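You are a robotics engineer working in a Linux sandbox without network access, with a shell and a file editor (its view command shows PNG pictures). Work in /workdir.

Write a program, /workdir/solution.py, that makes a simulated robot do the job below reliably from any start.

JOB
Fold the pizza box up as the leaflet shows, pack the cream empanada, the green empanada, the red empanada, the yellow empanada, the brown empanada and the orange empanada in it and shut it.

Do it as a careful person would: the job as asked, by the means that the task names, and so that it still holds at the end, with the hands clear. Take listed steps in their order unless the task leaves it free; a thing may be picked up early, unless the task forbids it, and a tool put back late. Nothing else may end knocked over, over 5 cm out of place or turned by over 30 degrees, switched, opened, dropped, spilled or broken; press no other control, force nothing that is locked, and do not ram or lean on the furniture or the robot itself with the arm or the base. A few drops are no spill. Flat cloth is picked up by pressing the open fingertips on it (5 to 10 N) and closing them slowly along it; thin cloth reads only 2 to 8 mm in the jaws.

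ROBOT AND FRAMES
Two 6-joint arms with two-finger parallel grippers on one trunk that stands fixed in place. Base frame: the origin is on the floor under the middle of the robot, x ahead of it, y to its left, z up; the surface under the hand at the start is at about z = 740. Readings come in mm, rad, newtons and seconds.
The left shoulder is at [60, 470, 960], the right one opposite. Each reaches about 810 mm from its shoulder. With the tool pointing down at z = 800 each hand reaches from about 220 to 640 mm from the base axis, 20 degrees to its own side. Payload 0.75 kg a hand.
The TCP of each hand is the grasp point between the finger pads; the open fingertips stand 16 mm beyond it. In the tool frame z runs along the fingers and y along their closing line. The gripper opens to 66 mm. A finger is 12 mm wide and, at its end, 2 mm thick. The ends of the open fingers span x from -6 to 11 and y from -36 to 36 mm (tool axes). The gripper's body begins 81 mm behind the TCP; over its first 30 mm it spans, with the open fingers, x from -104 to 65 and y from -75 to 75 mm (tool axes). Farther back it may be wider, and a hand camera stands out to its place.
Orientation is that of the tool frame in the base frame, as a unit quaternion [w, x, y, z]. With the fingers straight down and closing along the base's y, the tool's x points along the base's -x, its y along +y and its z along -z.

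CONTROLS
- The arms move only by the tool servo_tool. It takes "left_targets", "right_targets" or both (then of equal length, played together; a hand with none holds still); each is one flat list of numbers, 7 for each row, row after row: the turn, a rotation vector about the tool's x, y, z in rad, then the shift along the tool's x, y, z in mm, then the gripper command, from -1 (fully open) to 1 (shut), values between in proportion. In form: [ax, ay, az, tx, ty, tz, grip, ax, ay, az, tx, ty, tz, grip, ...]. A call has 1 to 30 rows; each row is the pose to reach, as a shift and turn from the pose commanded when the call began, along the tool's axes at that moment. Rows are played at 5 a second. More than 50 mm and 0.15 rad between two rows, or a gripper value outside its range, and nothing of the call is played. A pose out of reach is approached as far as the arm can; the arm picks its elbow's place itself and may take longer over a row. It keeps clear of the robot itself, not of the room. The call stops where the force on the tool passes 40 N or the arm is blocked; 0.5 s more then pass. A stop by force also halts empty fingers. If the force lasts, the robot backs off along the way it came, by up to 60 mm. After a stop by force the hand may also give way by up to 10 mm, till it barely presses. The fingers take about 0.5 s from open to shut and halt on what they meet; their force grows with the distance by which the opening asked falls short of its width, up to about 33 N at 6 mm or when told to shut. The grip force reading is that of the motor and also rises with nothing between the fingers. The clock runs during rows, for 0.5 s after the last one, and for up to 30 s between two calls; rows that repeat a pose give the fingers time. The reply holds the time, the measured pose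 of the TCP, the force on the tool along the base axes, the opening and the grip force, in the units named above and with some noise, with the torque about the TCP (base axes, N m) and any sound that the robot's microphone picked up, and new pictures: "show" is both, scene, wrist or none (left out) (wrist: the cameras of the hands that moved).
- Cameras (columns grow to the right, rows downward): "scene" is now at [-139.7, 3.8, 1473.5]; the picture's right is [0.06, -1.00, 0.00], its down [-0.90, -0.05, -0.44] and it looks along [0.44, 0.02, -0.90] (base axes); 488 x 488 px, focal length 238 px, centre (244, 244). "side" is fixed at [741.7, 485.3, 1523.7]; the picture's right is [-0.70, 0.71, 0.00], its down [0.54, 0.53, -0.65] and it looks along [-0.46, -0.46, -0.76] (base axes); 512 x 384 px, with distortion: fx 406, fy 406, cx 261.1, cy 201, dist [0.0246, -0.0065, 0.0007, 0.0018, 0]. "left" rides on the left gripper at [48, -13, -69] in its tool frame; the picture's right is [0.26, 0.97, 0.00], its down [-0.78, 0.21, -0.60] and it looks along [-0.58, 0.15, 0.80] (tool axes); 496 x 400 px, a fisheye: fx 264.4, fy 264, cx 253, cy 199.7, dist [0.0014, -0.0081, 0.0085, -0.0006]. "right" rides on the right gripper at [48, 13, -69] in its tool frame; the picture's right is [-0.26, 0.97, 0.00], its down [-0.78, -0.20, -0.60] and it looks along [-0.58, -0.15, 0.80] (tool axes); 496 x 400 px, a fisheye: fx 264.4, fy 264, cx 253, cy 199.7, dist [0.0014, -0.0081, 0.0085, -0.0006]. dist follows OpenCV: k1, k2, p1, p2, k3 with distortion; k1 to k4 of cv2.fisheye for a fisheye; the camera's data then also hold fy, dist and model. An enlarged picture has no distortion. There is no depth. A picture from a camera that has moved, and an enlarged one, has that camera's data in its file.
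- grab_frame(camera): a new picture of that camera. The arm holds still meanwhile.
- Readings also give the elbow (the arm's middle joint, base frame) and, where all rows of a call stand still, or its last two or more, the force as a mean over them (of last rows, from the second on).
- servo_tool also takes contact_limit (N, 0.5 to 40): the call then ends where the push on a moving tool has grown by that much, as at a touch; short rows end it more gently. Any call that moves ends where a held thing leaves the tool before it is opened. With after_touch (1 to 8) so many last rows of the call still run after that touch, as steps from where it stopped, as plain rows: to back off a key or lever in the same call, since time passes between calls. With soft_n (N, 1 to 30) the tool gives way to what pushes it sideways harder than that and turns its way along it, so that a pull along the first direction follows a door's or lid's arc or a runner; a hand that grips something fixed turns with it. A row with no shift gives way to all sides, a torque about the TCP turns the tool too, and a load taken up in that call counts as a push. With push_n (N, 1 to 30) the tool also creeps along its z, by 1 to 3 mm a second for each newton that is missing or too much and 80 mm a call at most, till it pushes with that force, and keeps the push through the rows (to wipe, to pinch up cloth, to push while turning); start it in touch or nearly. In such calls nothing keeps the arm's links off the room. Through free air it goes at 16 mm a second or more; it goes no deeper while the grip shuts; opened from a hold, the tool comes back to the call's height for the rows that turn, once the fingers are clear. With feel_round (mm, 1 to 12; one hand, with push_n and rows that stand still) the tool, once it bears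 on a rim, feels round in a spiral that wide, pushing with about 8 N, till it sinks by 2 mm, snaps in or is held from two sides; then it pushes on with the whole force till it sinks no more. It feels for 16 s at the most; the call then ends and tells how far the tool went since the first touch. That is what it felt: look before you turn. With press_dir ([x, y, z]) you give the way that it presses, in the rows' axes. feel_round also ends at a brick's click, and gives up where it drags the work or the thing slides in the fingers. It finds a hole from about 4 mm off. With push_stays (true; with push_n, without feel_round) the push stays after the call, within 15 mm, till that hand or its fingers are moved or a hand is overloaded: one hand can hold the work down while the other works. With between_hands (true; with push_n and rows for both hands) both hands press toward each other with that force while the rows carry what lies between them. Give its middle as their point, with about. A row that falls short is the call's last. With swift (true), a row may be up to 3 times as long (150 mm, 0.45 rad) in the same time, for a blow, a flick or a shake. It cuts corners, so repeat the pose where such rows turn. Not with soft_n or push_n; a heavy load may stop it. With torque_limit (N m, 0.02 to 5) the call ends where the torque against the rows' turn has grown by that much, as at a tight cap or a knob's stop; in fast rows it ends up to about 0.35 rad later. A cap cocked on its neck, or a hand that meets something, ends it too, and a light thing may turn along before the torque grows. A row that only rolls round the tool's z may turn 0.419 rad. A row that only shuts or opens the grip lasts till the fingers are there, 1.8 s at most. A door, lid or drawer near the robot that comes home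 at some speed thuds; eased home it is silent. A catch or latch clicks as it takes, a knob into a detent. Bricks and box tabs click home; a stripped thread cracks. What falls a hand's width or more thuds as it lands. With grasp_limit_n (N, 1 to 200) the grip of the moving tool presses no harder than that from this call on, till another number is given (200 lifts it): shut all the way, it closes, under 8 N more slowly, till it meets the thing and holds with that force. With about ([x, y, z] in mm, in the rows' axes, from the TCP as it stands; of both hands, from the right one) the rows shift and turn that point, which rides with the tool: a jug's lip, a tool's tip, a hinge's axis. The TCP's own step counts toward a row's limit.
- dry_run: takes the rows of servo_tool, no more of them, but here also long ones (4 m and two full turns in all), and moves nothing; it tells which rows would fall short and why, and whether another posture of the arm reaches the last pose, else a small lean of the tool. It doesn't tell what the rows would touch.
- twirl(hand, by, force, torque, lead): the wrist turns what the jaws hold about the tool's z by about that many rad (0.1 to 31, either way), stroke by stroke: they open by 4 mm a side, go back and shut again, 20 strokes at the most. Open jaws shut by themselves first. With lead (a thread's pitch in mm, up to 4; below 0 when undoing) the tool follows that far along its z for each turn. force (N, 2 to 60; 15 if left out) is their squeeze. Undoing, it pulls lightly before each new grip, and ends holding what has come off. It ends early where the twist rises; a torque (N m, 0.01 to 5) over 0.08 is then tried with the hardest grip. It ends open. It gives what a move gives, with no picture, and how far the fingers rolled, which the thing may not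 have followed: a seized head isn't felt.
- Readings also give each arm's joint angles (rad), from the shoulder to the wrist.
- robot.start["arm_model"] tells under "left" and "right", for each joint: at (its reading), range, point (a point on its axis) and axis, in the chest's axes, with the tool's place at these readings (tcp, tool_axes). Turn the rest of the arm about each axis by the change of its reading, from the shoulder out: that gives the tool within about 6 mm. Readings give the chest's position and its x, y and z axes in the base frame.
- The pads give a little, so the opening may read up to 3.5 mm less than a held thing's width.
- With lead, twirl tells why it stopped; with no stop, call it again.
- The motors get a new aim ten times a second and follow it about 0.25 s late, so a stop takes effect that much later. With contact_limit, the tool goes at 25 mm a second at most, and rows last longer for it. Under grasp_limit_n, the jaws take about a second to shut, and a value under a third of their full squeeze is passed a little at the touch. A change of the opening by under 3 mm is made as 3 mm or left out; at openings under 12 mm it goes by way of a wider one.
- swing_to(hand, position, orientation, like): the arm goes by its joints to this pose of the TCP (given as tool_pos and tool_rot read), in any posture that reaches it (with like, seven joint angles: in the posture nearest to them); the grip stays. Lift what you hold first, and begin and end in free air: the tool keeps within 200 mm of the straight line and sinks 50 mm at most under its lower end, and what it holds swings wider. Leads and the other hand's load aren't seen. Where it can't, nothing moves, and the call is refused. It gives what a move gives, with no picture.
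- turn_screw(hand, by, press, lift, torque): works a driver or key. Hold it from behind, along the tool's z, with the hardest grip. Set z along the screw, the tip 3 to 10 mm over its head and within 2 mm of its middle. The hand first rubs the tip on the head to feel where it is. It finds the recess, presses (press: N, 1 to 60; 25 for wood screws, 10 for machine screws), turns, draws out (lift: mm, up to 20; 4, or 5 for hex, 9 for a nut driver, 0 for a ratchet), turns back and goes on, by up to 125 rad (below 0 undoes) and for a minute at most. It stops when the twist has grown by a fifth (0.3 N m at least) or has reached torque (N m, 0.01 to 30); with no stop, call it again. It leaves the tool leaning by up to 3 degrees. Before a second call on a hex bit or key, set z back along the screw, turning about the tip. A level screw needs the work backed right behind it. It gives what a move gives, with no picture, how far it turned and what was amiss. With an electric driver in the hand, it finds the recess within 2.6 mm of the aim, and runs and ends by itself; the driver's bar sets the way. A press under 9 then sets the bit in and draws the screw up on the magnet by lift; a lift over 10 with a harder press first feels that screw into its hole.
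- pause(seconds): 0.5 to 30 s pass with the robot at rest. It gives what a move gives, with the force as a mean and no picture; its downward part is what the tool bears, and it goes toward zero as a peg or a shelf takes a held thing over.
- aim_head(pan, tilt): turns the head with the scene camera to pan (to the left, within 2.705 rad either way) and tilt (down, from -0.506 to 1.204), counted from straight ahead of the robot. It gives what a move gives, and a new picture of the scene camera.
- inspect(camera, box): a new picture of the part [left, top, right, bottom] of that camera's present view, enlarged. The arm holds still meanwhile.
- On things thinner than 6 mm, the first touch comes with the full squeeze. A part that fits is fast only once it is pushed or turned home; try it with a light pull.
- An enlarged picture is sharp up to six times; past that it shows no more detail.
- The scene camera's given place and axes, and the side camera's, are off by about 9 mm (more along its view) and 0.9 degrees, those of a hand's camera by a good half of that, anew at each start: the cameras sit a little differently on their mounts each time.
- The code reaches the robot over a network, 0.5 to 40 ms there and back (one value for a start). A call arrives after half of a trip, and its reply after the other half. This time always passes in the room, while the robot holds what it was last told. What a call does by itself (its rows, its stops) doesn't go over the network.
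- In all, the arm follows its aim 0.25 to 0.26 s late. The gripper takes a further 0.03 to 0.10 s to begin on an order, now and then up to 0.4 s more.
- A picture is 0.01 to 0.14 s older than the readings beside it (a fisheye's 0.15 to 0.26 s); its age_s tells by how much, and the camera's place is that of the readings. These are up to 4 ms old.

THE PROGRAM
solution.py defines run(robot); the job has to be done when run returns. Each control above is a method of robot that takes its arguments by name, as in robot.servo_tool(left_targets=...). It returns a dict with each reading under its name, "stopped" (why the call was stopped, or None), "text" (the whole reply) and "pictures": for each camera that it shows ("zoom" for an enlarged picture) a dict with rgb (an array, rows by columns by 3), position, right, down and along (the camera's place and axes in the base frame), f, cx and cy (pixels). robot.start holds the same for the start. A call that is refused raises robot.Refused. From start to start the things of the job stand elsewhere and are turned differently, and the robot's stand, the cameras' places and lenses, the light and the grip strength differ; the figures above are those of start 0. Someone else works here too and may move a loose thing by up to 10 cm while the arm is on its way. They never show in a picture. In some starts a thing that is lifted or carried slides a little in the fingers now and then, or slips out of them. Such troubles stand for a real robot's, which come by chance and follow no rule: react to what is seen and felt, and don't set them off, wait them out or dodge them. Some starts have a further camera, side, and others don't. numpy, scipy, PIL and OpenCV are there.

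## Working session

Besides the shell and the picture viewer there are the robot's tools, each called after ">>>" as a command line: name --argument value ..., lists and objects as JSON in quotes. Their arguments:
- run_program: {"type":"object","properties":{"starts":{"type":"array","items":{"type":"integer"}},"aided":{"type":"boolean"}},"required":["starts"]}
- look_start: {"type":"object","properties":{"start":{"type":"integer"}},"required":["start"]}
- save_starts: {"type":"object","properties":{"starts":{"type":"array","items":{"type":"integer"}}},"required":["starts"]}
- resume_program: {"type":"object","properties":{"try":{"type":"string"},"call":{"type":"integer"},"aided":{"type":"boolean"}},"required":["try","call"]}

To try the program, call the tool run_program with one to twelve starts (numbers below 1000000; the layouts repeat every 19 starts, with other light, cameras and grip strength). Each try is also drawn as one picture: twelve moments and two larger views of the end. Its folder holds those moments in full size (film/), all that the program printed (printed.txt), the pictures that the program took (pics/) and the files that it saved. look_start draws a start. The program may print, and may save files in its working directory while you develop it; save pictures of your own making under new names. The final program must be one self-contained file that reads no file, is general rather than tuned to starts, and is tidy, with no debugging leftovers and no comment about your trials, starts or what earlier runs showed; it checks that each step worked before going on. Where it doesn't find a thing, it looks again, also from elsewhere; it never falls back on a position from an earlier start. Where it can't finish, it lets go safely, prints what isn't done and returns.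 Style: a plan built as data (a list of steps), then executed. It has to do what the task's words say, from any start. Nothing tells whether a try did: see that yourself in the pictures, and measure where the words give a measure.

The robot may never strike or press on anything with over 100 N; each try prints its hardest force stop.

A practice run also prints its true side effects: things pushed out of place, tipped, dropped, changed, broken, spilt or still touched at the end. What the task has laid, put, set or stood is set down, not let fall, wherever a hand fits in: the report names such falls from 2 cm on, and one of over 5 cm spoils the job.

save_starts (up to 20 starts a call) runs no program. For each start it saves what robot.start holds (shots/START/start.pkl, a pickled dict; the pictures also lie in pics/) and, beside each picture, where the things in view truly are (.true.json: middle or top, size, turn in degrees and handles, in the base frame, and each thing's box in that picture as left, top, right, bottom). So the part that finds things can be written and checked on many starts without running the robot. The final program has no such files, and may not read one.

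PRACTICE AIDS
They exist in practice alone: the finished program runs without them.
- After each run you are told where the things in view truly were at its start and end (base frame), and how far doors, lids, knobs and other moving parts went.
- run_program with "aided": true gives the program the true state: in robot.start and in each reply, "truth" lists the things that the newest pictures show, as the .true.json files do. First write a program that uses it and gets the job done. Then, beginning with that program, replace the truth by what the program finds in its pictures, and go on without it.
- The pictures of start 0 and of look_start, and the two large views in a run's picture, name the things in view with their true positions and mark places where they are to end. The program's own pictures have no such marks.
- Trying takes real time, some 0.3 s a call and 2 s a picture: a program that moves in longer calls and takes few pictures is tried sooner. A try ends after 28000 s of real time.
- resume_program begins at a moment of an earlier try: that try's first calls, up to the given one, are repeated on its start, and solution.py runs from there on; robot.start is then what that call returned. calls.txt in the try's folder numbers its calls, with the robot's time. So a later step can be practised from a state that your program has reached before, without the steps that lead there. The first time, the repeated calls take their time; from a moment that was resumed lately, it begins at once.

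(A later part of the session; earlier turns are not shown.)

View /workdir/tmp/m.png

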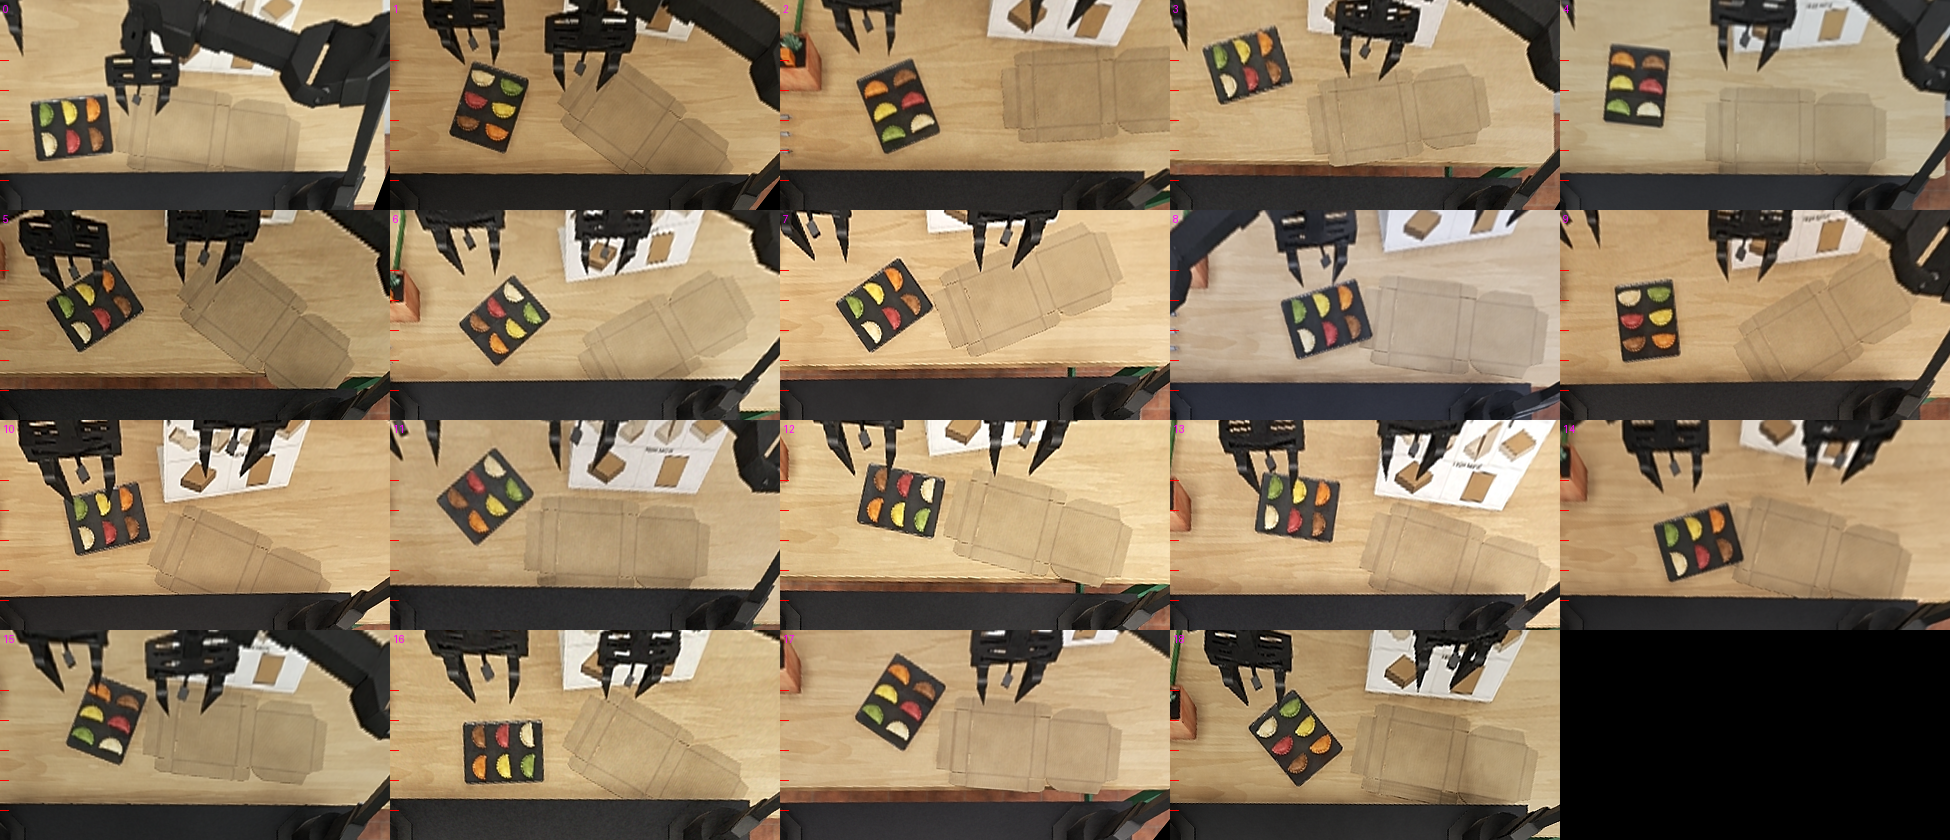

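```bash
cd /workdir && for s in 22 25 32; do echo == $s; grep -E "> s|far side " runs/114_start$s/log.txt | head -34 | cut -c1-150; done
```

```text
== 22
16 STEP raise the far side  sim 19 real 27 [418 -178 9 t0]
55      > s lean -2.1 in [-12.   -2.1] w62.8/63.0 g1 F [ 8.  3. 14.] M0.44 A 0.7
57      > s lean -2.8 in [-8.1 -2.3] w57.6/56.0 g6 F [ 9.  2. 15.] M0.02 A 0.1
59      > s lean -0.6 in [-3.2 -2.6] w53.2/50.5 g8 F [ 9.  2. 24.] M0.72 A 3.3
61      > s lean 3.3 in [-3.7 -2. ] w53.0/50.3 g9 F [16.  3. 27.] M0.77 A 7.7
63      > s lean 6.0 in [-4.  -1.5] w52.8/46.1 g20 F [ 9.  2. 28.] M0.94 A 10.8
65      > s lean 9.9 in [ 1.3 -1.2] w47.8/45.8 g7 F [11.  2. 32.] M0.89 A 13.3
67      > s lean 14.4 in [ 4.8 -1.2] w35.0/36.3 g0 F [11.  4. 26.] M0.35 A -0.0
72 far side L-2.9 d11 l0.0 w-1.4 g6 |3 w-4 g8 F9,24 |6 w-4 g9 F16,27 |9 w-4 g20 F9,28 |13 w-9 g7 F11,32 |18 w-21 g0 F11,26 => 1
93      > s lean -2.0 in [-11.4  -2.6] w65.2/63.0 g0 F [ 9.  2. 16.] M0.50 A 0.0
95      > s lean -2.8 in [-8.1 -2.6] w57.6/56.0 g6 F [ 5.  1. 13.] M-0.10 A -0.0
97      > s lean -0.9 in [-3.  -2.5] w52.8/50.5 g8 F [10.  1. 24.] M0.79 A 2.5
99      > s lean 3.3 in [-3.4 -2.2] w52.8/50.3 g8 F [13.  2. 28.] M0.87 A 7.1
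101      > s lean 5.8 in [-3.7 -1.7] w52.4/46.1 g19 F [10.  3. 29.] M0.92 A 10.0
103      > s lean 9.9 in [ 0.9 -1.4] w47.6/45.7 g5 F [11.  3. 29.] M0.81 A 12.7
105      > s lean 14.6 in [ 4.3 -1.2] w34.4/36.1 g0 F [12.  3. 27.] M0.32 A -0.0
110 far side L-2.9 d11 l0.1 w-1.4 g6 |3 w-5 g8 F10,24 |6 w-4 g8 F13,28 |9 w-5 g19 F10,29 |13 w-9 g5 F11,29 |18 w-22 g0 F12,27 => 2
131      > s lean -1.5 in [-10.3  -2.3] w65.0/63.0 g0 F [10.  3. 15.] M0.48 A 0.0
133      > s lean -2.5 in [-8.1 -2.2] w59.2/56.0 g9 F [ 3. -1. 18.] M-0.02 A -0.0
135      > s lean 0.1 in [-6.2 -2.4] w57.0/52.1 g16 F [ 5.  2. 22.] M0.79 A 3.4
137      > s lean 3.4 in [-6.4 -1.9] w56.8/51.8 g16 F [10.  3. 30.] M1.00 A 7.4
139      > s lean 6.2 in [-2.2 -1.5] w52.4/47.7 g16 F [11.  4. 28.] M0.85 A 9.8
141      > s lean 10.2 in [ 2.9 -1.7] w40.0/41.1 g0 F [10.  4. 27.] M0.47 A 0.0
146 far side L-2.7 d11 l0.2 w0.2 g9 |3 w-2 g16 F5,22 |6 w-2 g16 F10,30 |9 w-6 g16 F11,28 |13 w-18 g0 F10,27 => 2
167      > s lean -2.1 in [-12.1  -2.5] w64.8/63.0 g0 F [ 9.  3. 14.] M0.47 A 0.1
169      > s lean -2.9 in [-7.9 -2.2] w57.6/56.0 g5 F [ 4. -0. 15.] M-0.37 A -0.0
171      > s lean -0.9 in [-4.1 -2.5] w53.0/50.5 g7 F [10.  0. 25.] M0.75 A 2.4
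173      > s lean 2.9 in [-4.1 -2.2] w52.8/50.2 g7 F [14.  3. 27.] M0.79 A 6.6
175      > s lean 5.7 in [-4.2 -1.9] w52.6/46.1 g20 F [11.  2. 29.] M0.94 A 9.9
177      > s lean 9.7 in [ 0.6 -1.5] w47.6/45.7 g6 F [11.  3. 28.] M0.78 A 12.7
179      > s lean 14.9 in [ 3.9 -0.4] w43.2/36.1 g23 F [13.  4. 31.] M0.83 A 16.9
181      > s lean 20.7 in [ 3.3 -0.7] w36.0/37.3 g0 F [10.  3. 25.] M0.26 A 0.4
186 far side L-2.9 d11 l0.0 w-1.4 g5 |3 w-4 g7 F10,25 |6 w-4 g7 F14,27 |9 w-4 g20 F11,29 |13 w-9 g6 F11,28 |18 w-13 g23 F13,31 |24 w-19 g0 F10,25 => 3
207      > s lean -2.0 in [-11.9  -2.4] w64.8/62.9 g0 F [ 6.  2. 14.] M0.41 A 1.2
== 25
16 STEP raise the far side  sim 18 real 25 [321 -353 28 t0]
40      > s lean -0.5 in [-14.4   0.6] w64.3/63.0 g4 F [ 8. -0. 18.] M0.61 A 0.5
42      > s lean -1.1 in [-5.8  0.6] w55.7/56.0 g4 F [ 7. -1. 17.] M0.28 A 0.1
44      > s lean 1.4 in [-4.5  0.6] w54.4/48.6 g15 F [ 8.  0. 29.] M0.86 A 2.9
46      > s lean 5.0 in [-4.4  0.4] w54.2/48.4 g15 F [12. -0. 29.] M0.88 A 6.8
48      > s lean 7.6 in [-0.9  0.4] w49.9/44.2 g15 F [10. -0. 29.] M0.82 A 8.6
50      > s lean 11.4 in [4.4 0.2] w37.1/38.6 g0 F [ 9. -0. 25.] M0.36 A -0.0
55 far side L-1.4 d11 l0.3 w-3.3 g4 |3 w-1 g15 F8,29 |6 w-1 g15 F12,29 |9 w-5 g15 F10,29 |13 w-18 g0 F9,25 => 1
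74      > s lean -0.3 in [-14.7   0.4] w64.6/63.0 g4 F [ 8.  0. 18.] M0.63 A 1.3
76      > s lean -1.1 in [-7.6  0.4] w57.1/56.0 g7 F [ 6.  0. 17.] M0.25 A 0.1
78      > s lean 0.7 in [-5.9  0.2] w55.5/50.0 g13 F [ 1.  0. 26.] M0.89 A 2.0
80      > s lean 4.5 in [-5.9  0.1] w55.4/49.8 g12 F [ 8.  2. 27.] M0.86 A 6.2
82      > s lean 6.9 in [-0.3  0.1] w44.2/45.6 g0 F [ 7.  0. 30.] M0.67 A 0.4
87 far side L-1.5 d11 l0.4 w-1.9 g7 |3 w-1 g13 F1,26 |6 w-1 g12 F8,27 |9 w-12 g0 F7,30 => 2
106      > s lean 1.7 in [-18.2   0.5] w65.1/63.0 g0 F [ 5. -0. 19.] M0.62 A -0.0
108      > s lean 1.0 in [-18.2   0.7] w57.6/56.0 g0 F [ 4.  1. 18.] M0.10 A -0.0
110      > s lean 2.9 in [-16.9   0.3] w49.9/50.5 g0 F [ 5. -1. 30.] M0.80 A 0.0
115 far side L0.7 d11 l0.2 w-1.4 g0 |3 w-8 g0 F5,30 => 2
134      > s lean 0.0 in [-13.8   1. ] w64.8/63.0 g5 F [ 7.  1. 18.] M0.63 A 0.2
136      > s lean -0.5 in [-6.1  0.9] w56.8/56.0 g6 F [ 4.  1. 19.] M0.16 A -0.0
138      > s lean 1.3 in [-4.2  0.8] w54.9/49.7 g13 F [ 1. -0. 26.] M0.89 A 2.1
140      > s lean 4.7 in [-4.   0.7] w49.4/49.4 g0 F [ 5. -0. 30.] M0.83 A 0.8
145 far side L-1.2 d11 l0.7 w-2.2 g6 |3 w-2 g13 F1,26 |6 w-7 g0 F5,30 => 1
164      > s lean 1.3 in [-16.4   0.4] w62.1/63.0 g0 F [ 4.  1. 18.] M0.48 A -0.0
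166      > s lean 1.0 in [-16.7   0.3] w55.4/56.0 g0 F [ 7.  2. 18.] M0.47 A -0.0
168      > s lean 3.1 in [-15.6   0.4] w47.7/48.3 g0 F [ 6.  1. 28.] M0.70 A 0.0
173 far side L0.6 d11 l0.4 w-3.6 g0 |3 w-8 g0 F6,28 => 1
192      > s lean 1.6 in [-17.7   0.6] w61.9/63.0 g0 F [ 6.  1. 18.] M0.55 A -0.0
194      > s lean 0.6 in [-17.6   0.6] w56.3/56.0 g3 F [ 0.  1. 20.] M-0.02 A -0.0
196      > s lean 2.9 in [-15.2   0.5] w49.3/49.2 g0 F [ 4.  1. 28.] M0.75 A 0.0
201 far side L0.4 d11 l0.2 w-2.7 g3 |3 w-7 g0 F4,28 => 1
220      > s lean 1.3 in [-16.    0.4] w62.2/63.0 g0 F [ 6. -0. 19.] M0.61 A -0.0
222      > s lean 0.9 in [-16.    0.5] w55.8/56.0 g0 F [ 5. -1. 19.] M0.32 A -0.0
224      > s lean 3.1 in [-15.5   0.3] w47.8/48.7 g0 F [ 8.  0. 27.] M0.66 A 0.0
== 32
16 STEP raise the far side  sim 18 real 25 [342 -364 -17 t0]
42      > s lean -1.1 in [-13.9  -1.1] w63.2/63.0 g1 F [ 4.  2. 16.] M0.52 A 0.6
44      > s lean -1.3 in [-8.  -1.2] w57.5/56.0 g4 F [ 7.  1. 16.] M0.25 A 0.2
46      > s lean 0.4 in [-3.2 -1.3] w52.7/50.4 g8 F [ 5.  1. 25.] M0.84 A 2.2
48      > s lean 4.4 in [-3.4 -1.2] w52.4/50.2 g6 F [11.  2. 29.] M0.80 A 6.5
50      > s lean 6.8 in [-3.4 -0.6] w52.2/46.0 g18 F [11.  2. 29.] M0.89 A 9.1
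52      > s lean 8.5 in [ 2.9 -0.8] w45.5/45.7 g0 F [-0. -0.  2.] M-0.01 A 0.0
57 far side L-2.1 d11 l0.7 w-1.5 g4 |3 w-5 g8 F5,25 |6 w-5 g6 F11,28 |9 w-5 g18 F11,29 |13 w-11 g0 F-0,2 => 0
76      > s lean -1.7 in [-16.1  -1.4] w64.6/63.0 g5 F [ 7.  1. 17.] M0.60 A 0.5
78      > s lean -1.6 in [-7.8 -1.3] w55.9/56.0 g3 F [ 9.  2. 16.] M0.44 A 0.9
80      > s lean 0.7 in [-3.7 -1.2] w52.0/48.8 g9 F [ 8.  2. 23.] M0.63 A 3.3
82      > s lean 4.2 in [-3.7 -1.1] w52.0/48.6 g9 F [11.  1. 30.] M0.84 A 7.1
84      > s lean 4.2 in [ 2.6 -0.6] w46.2/44.5 g0 F [-2. -1.  1.] M-0.00 A 0.0
89 far side L-2.2 d11 l0.6 w-3.1 g3 |3 w-4 g9 F8,23 |6 w-4 g9 F11,30 |9 w-9 g0 F-2,1 => 0
108      > s lean -1.3 in [-15.6  -1.4] w64.4/63.0 g5 F [ 6.  2. 16.] M0.59 A 0.8
110      > s lean -1.9 in [-7.2 -1. ] w55.4/56.0 g4 F [ 9.  3. 14.] M0.29 A 0.4
112      > s lean 0.3 in [-2.7 -1.3] w50.6/48.3 g7 F [ 8.  1. 24.] M0.71 A 2.8
114      > s lean 4.0 in [-2.8 -1.2] w50.6/48.1 g7 F [12.  2. 29.] M0.83 A 6.5
116      > s lean 6.7 in [-1.6 -1. ] w50.1/43.9 g18 F [ 9.  2. 32.] M0.89 A 9.3
118      > s lean 10.6 in [-1.8 -0.9] w50.1/43.6 g18 F [11.  3. 28.] M0.81 A 13.4
120      > s lean 14.8 in [ 5.7 -0.5] w36.8/38.6 g0 F [10.  2. 26.] M0.34 A 0.0
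125 far side L-2.2 d11 l0.3 w-3.6 g4 |3 w-5 g7 F8,24 |6 w-4 g7 F12,29 |9 w-5 g18 F9,32 |13 w-4 g18 F11,28 |18 w-17 g0 F10,26 => 0
146      > s lean -1.5 in [-12.9  -1.2] w62.6/63.0 g0 F [ 4.  2. 17.] M0.55 A 0.0
148      > s lean -2.0 in [-7.4 -1.3] w56.8/56.0 g3 F [ 5.  0. 14.] M0.15 A -0.0
150      > s lean 0.4 in [-1.3 -0.9] w49.9/49.7 g10 F [10.  1. 24.] M0.66 A 2.9
152      > s lean 4.0 in [-1.2 -0.9] w49.9/49.5 g9 F [14.  3. 28.] M0.73 A 6.7
154      > s lean 6.7 in [-1.5 -0.8] w49.7/45.3 g12 F [ 9.  2. 28.] M0.82 A 9.4
156      > s lean 10.5 in [ 6.1 -0.5] w36.6/38.4 g0 F [ 8.  2. 30.] M0.47 A -0.0
161 far side L-2.3 d11 l0.3 w-2.2 g3 |3 w-7 g10 F10,24 |6 w-7 g9 F14,29 |9 w-7 g12 F9,28 |13 w-19 g0 F8,30 => 0
182      > s lean -1.4 in [-14.7  -1.2] w63.7/63.0 g4 F [ 6.  2. 17.] M0.47 A 0.7
184      > s lean -2.1 in [-8.4 -1. ] w57.0/56.0 g4 F [ 7.  1. 15.] M0.10 A -0.0
186      > s lean 0.0 in [-4.1 -1.2] w52.9/49.9 g9 F [ 9.  2. 23.] M0.70 A 2.8
188      > s lean 3.9 in [-4.6 -0.9] w52.9/49.7 g8 F [12.  2. 29.] M0.86 A 7.0
190      > s lean 4.0 in [ 5.1 -0.2] w42.8/45.6 g0 F [-1.  0.  0.] M-0.03 A 0.6
```

```bash
cd /workdir && ls old; grep -n "grasp_limit" dev/*.py old/* 2>/dev/null | cut -c1-230 | head -30; grep -h "flatten to" runs/11[03]*/log.txt | head -12
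```

```text
hooks1.py
src1
src2
dev/e10.py:13:    d.rows(h,[pose(96,0,Z,3.5,56,0),pose(96,0,Z,3.5,53,0),pose(96,0,Z,3.5,53,0),pose(96,0,Z,3.5,53,0)],grasp_limit_n=22,show='wrist'); rep('closed')
dev/e11.py:13:    d.rows(h,[pose(93,0,Z,3.5,56,0),pose(90,0,Z,3.5,53,0),pose(87,0,Z,3.5,53,0),pose(85,0,Z,3.5,53,0)],grasp_limit_n=23,show='wrist'); rep('closed')
dev/e6.py:19:    d.rows(h,[pose(97,0,-9,1.5,56,0),pose(97,0,-9,1.5,53,0),pose(97,0,-9,1.5,53,0),pose(97,0,-9,1.5,53,0)],grasp_limit_n=12,show='wrist'); rep('closed')
dev/p1.py:11:    a.go(P(94,0,2.8,55,30,8,jaw=0),rows=5,jaw=70,grasp_limit_n=24,show='wrist'); rep('closed'); g.save()
dev/p2.py:8:    a.go(P(102,0,-28,56,6),rows=3,jaw=70,show='wrist',grasp_limit_n=200); rep('open')
dev/p2.py:10:    a.go(P(101,0,0,42,15,0,.2,jaw=0),rows=4,jaw=70,grasp_limit_n=24,show='wrist'); rep('closed'); g.save()
dev/p2.py:15:    a.go(P(101,0,-28,w+12,6),rows=3,jaw=70,show='wrist',grasp_limit_n=200); rep('open')
dev/p3.py:7:    a.go(P(103.5,0,-46,60,15,0,0),rows=2,jaw=70,show='wrist',grasp_limit_n=200); rep('open')
dev/p4.py:13:        a.go(P(97,0,0,w+8,24,4,jaw=0),rows=4,jaw=70,grasp_limit_n=200,show='wrist'); rep('closed')
dev/p6.py:8:    a.go(P(d0,-2.8,n+7,30,8,jaw=0),rows=5,jaw=70,grasp_limit_n=24,show='wrist'); k.rep('pinch')
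dev/p6.py:12:        a.go(P(0,44,w0,15),rows=2,jaw=70,grasp_limit_n=200)
dev/p6.py:14:        a.go(P(0,0,n-8,26,2,jaw=0),rows=5,jaw=70,grasp_limit_n=24,show='wrist'); k.rep('pinch')
dev/p6.py:18:    a.go(P(1,0,2,20,jaw=0),rows=3,grasp_limit_n=200,show='wrist'); k.rep('clamp'); follow(k,1)
dev/prim.py:20:    a.go(P(d,24,w,z=12),free=True,grasp_limit_n=200)
dev/t1.py:8:        t0=g.last['time']; k={'grasp_limit_n':cap} if cap else {}
dev/t2.py:5:    a.go(P(d0,0,w0,z=15),free=True,grasp_limit_n=200); level(k,d0,w0)
dev/t3.py:4:    a.go(P(d,0,w0,z=15),free=True,grasp_limit_n=200)
dev/t4.py:5:    a.go(P(d,24,w,z=12),free=True,grasp_limit_n=200)
dev/t9.py:8:    l.go(PL(ks+30,90,50,66),PL(ks+30,26,50,66),free=True,grasp_limit_n=200)
```

```bash
cd /workdir && cat dev/t1.py; grep -l "cap" runs/0[2-5]*/printed.txt 2>/dev/null | head; grep -h "flatten" runs/11*/log.txt | cut -c1-140| head -12; for r in runs/0[2-4]*; do echo "$r $(head -c 110 $r/printed.txt | tr '\n' '|')"; done | head -30
```

```text
def run(robot):
    g=Rig(robot); a=g.left
    es=[t for t in robot.start['truth'] if t['name']=='empanada']; e=min(es,key=lambda t:np.hypot(t['centre'][0]-60,t['centre'][1]-470))
    R=rz(e['yaw']%180-180*(e['yaw']%180>90))@DOWN; p=vec(*e['centre'][:2],748)
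    T=lambda z,w: tip_pose(p+Z*z,R,w)
    a.swing(T(80,66),like=like(track(a,[T(0,66)])[0])); a.go(T(80,66),T(2,66),free=True)
    def t(w,cap=None,rows=1,n=2):
        t0=g.last['time']; k={'grasp_limit_n':cap} if cap else {}
        a.goal=T(2,w); a.play([T(2,w)]*rows,**k); s='jaw %.1f cap %s: dt %.1f w %.1f gf %.1f'%(w,cap,g.last['time']-t0,a.now().w,a.read('finger_force'))
        for _ in range(n): g.note(robot.pause(seconds=.5)); s+=' > %.1f %.1f'%(a.now().w,a.read('finger_force'))
        if n: print(s)
    t(0,200,10); t(0,200,10); t(0,200,10); c=a.now().w
    for d in (0,-3,-6):
        t(c+14,n=0); t(c+d,rows=2)
    t(c+14,n=0)
    for d in (3,1,-1,-2,-3,-5,-3,0): t(c+d,n=1)
    t(c+3,n=0); t(0,14,3); t(0,22,1,3); t(c+3,200,n=0); t(0,22,1,3); t(c+3,200,n=0); t(c-6,22,1,3)
    a.go(T(2,66),T(60,66))
runs/044_start4/printed.txt
runs/049_start4/printed.txt
runs/052_start4/printed.txt
runs/052_start7/printed.txt
runs/053_start3/printed.txt
runs/053_start4/printed.txt
runs/054_start4/printed.txt
99 far side flatten to 152 d18 w8/9 g2 F7,15 => 65
111 far side flatten to 152 d36 w18/18 g2 F1,3 => 75
234 near side flatten to 152 d17 w9/9 g0 F11,20 => 62
245 near side flatten to 152 d33 w16/16 g3 F0,6 => 72
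256 near side flatten to 152 d38 w12/12 g3 F-0,4 => 78
303 flap flatten to 108 d23 w34/31 g8 F12,26 => 32
315 flap flatten to 108 d24 w34/31 g9 F12,26 => 34
328 flap flatten to 108 d25 w32/32 g0 F10,23 => 53
runs/020_start0   [1] 4.07 times; it has an f, cx and cy of its own|21 start tip [  16.9 -385.7   35.1] F [ 1.7 -6.7 -1.1] 66.
runs/021_start0 10 hold tip [-36.   15.9   5.6] F [-4.4 10.8 22.7] w 0.0   truth ([310.0, -112.0, 741.0], 174.0, 0, 10) {}|12 
runs/022_start0   [1] right hand out of reach, approached as far as the arm can: row 1 (row 1: joint 2 at its end (1 is at the
runs/023_start18 7 down tips [96.9 -0.   0.3] [157.1   0.2  -3. ] F [-12.5  -6.6  29.1] M 0.61 w 60.3 gf 5.2   truth ([383.0, -
runs/024_start18 11 closed tips [125.4   3.1  -0.5] [125.4   3.1  -0.5] F [-4.3 -0.8 19.9] M 0.14 w 0.0 gf 23.3   truth ([403.0
runs/025_start18 7 down tips [96.9 -0.   0.3] [157.1   0.2  -3. ] F [-11.8  -6.2  27.6] M 0.54 w 60.3 gf 4.5   truth ([384.0, -
runs/026_start18   [67] stopped in row 2 (right hand): the force on the tool passed its limit at 40 N (the readings are from af
runs/026_start37   [67] stopped in row 2 (right hand): the force on the tool passed its limit at 42 N (the readings are from af
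runs/027_start18   [53] left hand out of reach, approached as far as the arm can: row 4 (row 4: the arm would meet the robot's 
runs/028_start18 3 above tips [91.6  0.1  7.9] [153.7   0.3   4.6] F [-4.6 -1.8  0.6] M -0.00 w 62.2 gf 0.0 ([383.0, -314.0, 74
runs/029_start18 12 back tips [116.7  -2.5   5.1] [123.8  -2.5   8.9] F [-1.5 -0.3  0.5] M -0.02 w 8.1 gf 0.1 ([370.0, -316.0, 
runs/030_start18 12 open tips [100.6  -2.    0.9] [141.5  -2.1  42.7] F [2.2 2.9 6.6] M -0.05 w 58.5 gf 0.1 ([369.0, -316.0, 74
runs/031_start18 16 above tips [94.5 -1.   6.8] [157.   -0.9   6.6] F [0.  0.6 0.5] M 0.04 w 62.5 gf 0.1 ([364.0, -317.0, 742.0
runs/032_start18 44 closed tip [100.4  -1.4   0.2] F [ 3.1 -0.1  6.8] M -0.06 w 1.9 gf 33.1 ([344.0, -340.0, 741.0], -172.0, 44
runs/033_start3 nwing s 1 beta 0 ease 0.38|5 pinch in [-7.2 -0.5 -0.4] L -3 F [13.2  0.1 30.8] M 0.59 w 49.3 gf 19.8 [418.0, -
runs/034_start3 nwing s 1 beta 0 ease 0.38|5 pinch in [-7.3  0.5 -0.3] L -3 F [14.9 -0.  32.1] M 0.70 w 49.6 gf 20.3 [418.0, -
runs/035_start3 far s 1 beta 0 ease 0.11|5 pinch1 in [17.8  0.2 -1.8] L -3 F [13.1  2.  19.6] M 0.12 w 30.6 gf 21.8 [408.0, -1
runs/036_start3 near s 1 beta 0 ease 0.36|   touch 1 -0.6 10.0|Traceback (most recent call last):|  File "<frozen runpy>", lin
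runs/037_start3 near s 1 beta 0 ease 0.36|   touch 1 -0.5 13.6|   touch -1 -6.2 1.2|   touch -1 -6.9 8.5|   level tilt -6.0 z 
runs/038_start4 dragged [407.0, -228.0, 741.0] 1.0 |near s -1 beta 0 ease 0.45|   touch 1 -0.6 8.1|   touch -1 -0.1 15.7|   le
runs/039_start4 dragged [408.0, -229.0, 742.0] 1.0 |near s -1 beta 0 ease 0.45|   touch 1 -0.9 12.3|   touch -1 0.1 19.5|   le
runs/040_start4 dragged [408.0, -229.0, 742.0] 1.0 |near s -1 beta 0 ease 0.45|   touch 1 -0.9 10.3|   touch -1 0.2 21.2|   le
runs/041_start4 dragged [404.0, -235.0, 742.0] 7.0 |near s -1 beta 0 ease 0.46|   touch 1 -0.7 8.5|  [10] right hand out of re
runs/042_start4 dragged [433.0, -254.0, 742.0] 2.0 |near s -1 beta 0 ease 0.43|   touch 1 -0.6 10.9|   touch -1 0.2 21.5|   le
runs/043_start4 dragged [433.0, -254.0, 742.0] 2.0 |near s -1 beta 0 ease 0.43|   level tilt 0.3 z 742.2|10 pinch in [-0.   2.
runs/044_start4 {'name': 'empanada', 'centre': [436.0, 292.0, 754.0], 'size': [76.0, 41.0, 21.0], 'yaw': -101.0, 'tilt': 0, 'f
runs/045_start4 dragged [433.0, -253.0, 742.0] 1.0 |near s -1 beta 0 ease 0.43|   level tilt 0.2 z 742.1|  [9] stopped in row 
runs/046_start4 dragged [433.0, -254.0, 742.0] 2.0 |near s -1 beta 0 ease 0.43|   level tilt 0.3 z 742.2|11 touch in [-7.7 -3.
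runs/047_start4 dragged [433.0, -253.0, 742.0] 1.0 |near s -1 beta 0 ease 0.43|   level tilt 0.0 z 742.3|10 gauge in [-4.7 -4.
runs/048_start4 dragged [434.0, -254.0, 742.0] 1.0 |near s -1 beta 0 ease 0.43|   level tilt -0.0 z 742.3|10 gauge in [-0.8 -5
```

```bash
cd /workdir && cat runs/049_start4/printed.txt | cut -c1-110| head -26; for r in 025_start18 034_start3 040_start4 041_start4 043_start4; do echo == $r; grep -v touch runs/$r/printed.txt | cut -c1-170 | head -9; done
```

```text
dragged [434.0, -253.0, 742.0] 1.0 
near s -1 beta 0 ease 0.43
   level tilt 0.0 z 742.4
11 press in [-4.7 -4.2 -0.4] out [47.3 -2.9] L -3 F [ 4.1  1.9 22.7] M 0.62 w 52.1 gf 2.3 [434.0, -254.0, 741.
t 1 cap 12: dL 1.1 flap 0.8 w 51.6 gf 10.8 [10.5  3.1 26.7] [-3.7  0.1 -0. ]
t 4 cap 24: dL 3.8 flap 3.6 w 51.2 gf 23.7 [ 8.6  3.5 22.6] [-3.4  1.  -0.1]
t 7 cap 0: dL 6.0 flap -0.0 w 0.0 gf 18.5 [-2.1 -0.2  9.3] [11.3  3.6 -0.8]
[444.0, -252.0, 742.0] 0.0 
far s 1 beta 0 ease 0.25
   level tilt 0.2 z 741.7
23 press in [ -3.1 -18.9  -2.2] out [48.3 -3.8] L -2 F [ 9.6  3.3 15.8] M 0.26 w 51.4 gf 0.9 [439.0, -253.0, 7
t 1 cap 12: dL 1.6 flap 0.0 w 49.4 gf 11.2 [10.8  0.2 15.6] [-3.5 -0.3  0.3]
t 4 cap 24: dL 3.7 flap -0.1 w 0.0 gf 18.5 [ 9.8  1.5 17.4] [20.1 -0.4  0.9]
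[391.0, -253.0, 742.0] 0.0 
== 025_start18
7 down tips [96.9 -0.   0.3] [157.1   0.2  -3. ] F [-11.8  -6.2  27.6] M 0.54 w 60.3 gf 4.5   truth ([384.0, -314.0, 741.0], 170.0, 0, 7) {}
8 closed tips [106.1   0.7   0.3] [148.6   0.4  -0.5] F [ 7.8  1.  19.8] M 0.5 w 42.5 gf 12.6   truth ([382.0, -315.0, 741.0], 171.0, 0, 8) {'left side': (1.8, 8)}
9 roll -7 tips [105.3  -0.1   0.9] [147.3  -0.5   7.7] F [ 7.3  1.8 17.4] M 0.59 w 42.5 gf 22.2   truth ([382.0, -315.0, 741.0], 171.0, 0, 9) {'left side': (12.0, 9)}
10 roll -15 tips [105.1  -0.5   1.5] [145.4  -1.1  14. ] F [ 7.8  0.9 16.6] M 0.57 w 42.2 gf 22.1   truth ([382.0, -315.0, 741.0], 171.0, 0, 10) {'left side': (20.0, 10)}
11 roll -22 tips [110.2  -2.4  -0.1] [110.2  -2.4  -0.1] F [ 2.  -0.7  7. ] M -0.08 w 0.0 gf 25.1   truth ([383.0, -316.0, 742.0], 172.0, 0, 11) {'left side': (0.7, 11)}
== 034_start3
nwing s 1 beta 0 ease 0.38
5 pinch in [-7.3  0.5 -0.3] L -3 F [14.9 -0.  32.1] M 0.70 w 49.6 gf 20.3 [418.0, -178.0, 742.0] 9.0 
6 roll in [6.6 2.1 2. ] L 43 F [2.8 0.2 1.7] M -0.06 w 0.0 gf 25.1 [418.0, -177.0, 742.0] 9.0 rlw=15
8 back in [ 1.4 -3.4  0.7] L -1 F [-2.4 -1.3 11. ] M 0.30 w 56.3 gf 0.1 [421.0, -180.0, 742.0] 8.0 rlw=14
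9 pinch in [ 1.9 -2.4  0.1] L 1 F [12.5  0.7 33.6] M 0.55 w 36.8 gf 21.4 [416.0, -181.0, 742.0] 8.0 rlw=14
10 roll in [ 0.6  0.6 -0.5] L 45 F [ 7.4 -0.5 26. ] M 0.28 w 36.6 gf 21.4 [416.0, -181.0, 742.0] 8.0 rlw=58
12 back in [-0.6 -3.4  0.2] L -1 F [-2.3 -1.6 10.1] M 0.20 w 55.7 gf 0.4 [416.0, -181.0, 742.0] 8.0 rlw=26
13 pinch in [-0.8 -0.9 -0.3] L 1 F [13.7  0.6 35. ] M 0.49 w 35.2 gf 19.9 [415.0, -182.0, 742.0] 7.0 rlw=27
14 roll in [-0.8  2.2  0.5] L 45 F [ 6.8  0.5 29.4] M 0.16 w 32.2 gf 17.8 [415.0, -182.0, 742.0] 7.0 rlw=74
== 040_start4
dragged [408.0, -229.0, 742.0] 1.0 
near s -1 beta 0 ease 0.45
   level tilt 0.2 z 742.1
14 press in [-0.9  0.8 -0.1] out [52.9 -3.5] L -4 F [-3.5 -3.8 20. ] M 0.63 w 54.0 gf 1.1 [414.0, -225.0, 741.0] 2.0 
15 roll1 in [-1.6  1.9 -0.3] out [47.3 -2.7] L -3 F [13.8  3.4 36.5] M 0.74 w 48.9 gf 0.1 [413.0, -225.0, 741.0] 2.0 
16 roll1 in [-1.7  4.7 -1.1] out [45.   2.8] L 5 F [14.5  4.4 35.9] M 0.65 w 46.9 gf 0.1 [413.0, -225.0, 741.0] 2.0 
17 roll1 in [-1.4  7.2 -1.6] out [38.2  7. ] L 12 F [12.   4.1 30.6] M 0.37 w 40.6 gf 0.1 [413.0, -225.0, 741.0] 2.0 
18 roll1 in [-1.6  9.8 -2. ] out [34.  11.1] L 20 F [14.1  7.2 33.8] M 0.34 w 38.0 gf 0.1 [413.0, -225.0, 741.0] 2.0 
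19 roll1 in [-1.1 10.9 -2.7] out [32.6 16.1] L 29 F [ 7.7  4.9 29.4] M 0.21 w 38.6 gf 0.1 [421.0, -221.0, 741.0] 3.0 
== 041_start4
dragged [404.0, -235.0, 742.0] 7.0 
near s -1 beta 0 ease 0.46
  [10] right hand out of reach, approached as far as the arm can: row 2 (row 2: the arm would meet the robot's body; short by 10.0 mm and 0.017 rad)
   level tilt 0.1 z 742.3
13 land in [-8.3 -3.8  6.2] out [46.1  3.3] L -3 F [1.6 0.4 1.2] M -0.01 w 54.5 gf 0.0 [404.0, -236.0, 742.0] 7.0 
14 pinch in [-8.3 -0.   7.5] out [37.1  5.4] L -3 F [ 2.   0.6 -0.4] M 0.01 w 45.5 gf 0.0 [404.0, -236.0, 742.0] 7.0 
15 roll1 in [-17.4   3.2  12.3] out [28.  15.1] L 4 F [2.7 0.9 1.8] M 0.07 w 45.5 gf 0.0 [404.0, -236.0, 742.0] 7.0 
16 roll1 in [-20.7   3.3  11.9] out [20.1 19.5] L 11 F [3.  1.1 1. ] M 0.05 w 41.5 gf 0.0 [404.0, -236.0, 742.0] 7.0 
17 roll1 in [-24.1   3.7  11.2] out [15.4 23.9] L 18 F [2.9 0.8 2. ] M 0.02 w 41.5 gf 0.1 [404.0, -236.0, 742.0] 7.0 
== 043_start4
dragged [433.0, -254.0, 742.0] 2.0 
near s -1 beta 0 ease 0.43
   level tilt 0.3 z 742.2
10 pinch in [-0.   2.1 -0.5] out [47.  -2.9] L -3 F [ 8.6  2.6 23.3] M 0.40 w 47.1 gf 10.7 [439.0, -255.0, 742.0] 0.0 
11 roll in [ 4.2  6.5 -1.2] out [39.2  4.6] L 9 F [ 5.8  2.  20. ] M 0.29 w 35.5 gf 0.1 [443.0, -254.0, 741.0] 0.0 
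   top 0 d 0.6
  [14] stopped in row 6 (right hand): the force on the tool passed its limit at 40 N (the readings are from after the stop); the commanded pose is now the measured one
14 pinch in [ 8.8 -1.9 -0.2] out [47.6 -2.2] L -3 F [-2.4 -2.5  1.3] M 0.10 w 39.0 gf 2.9 [447.0, -260.0, 741.0] -2.0 
   top 0 d 7.0
```

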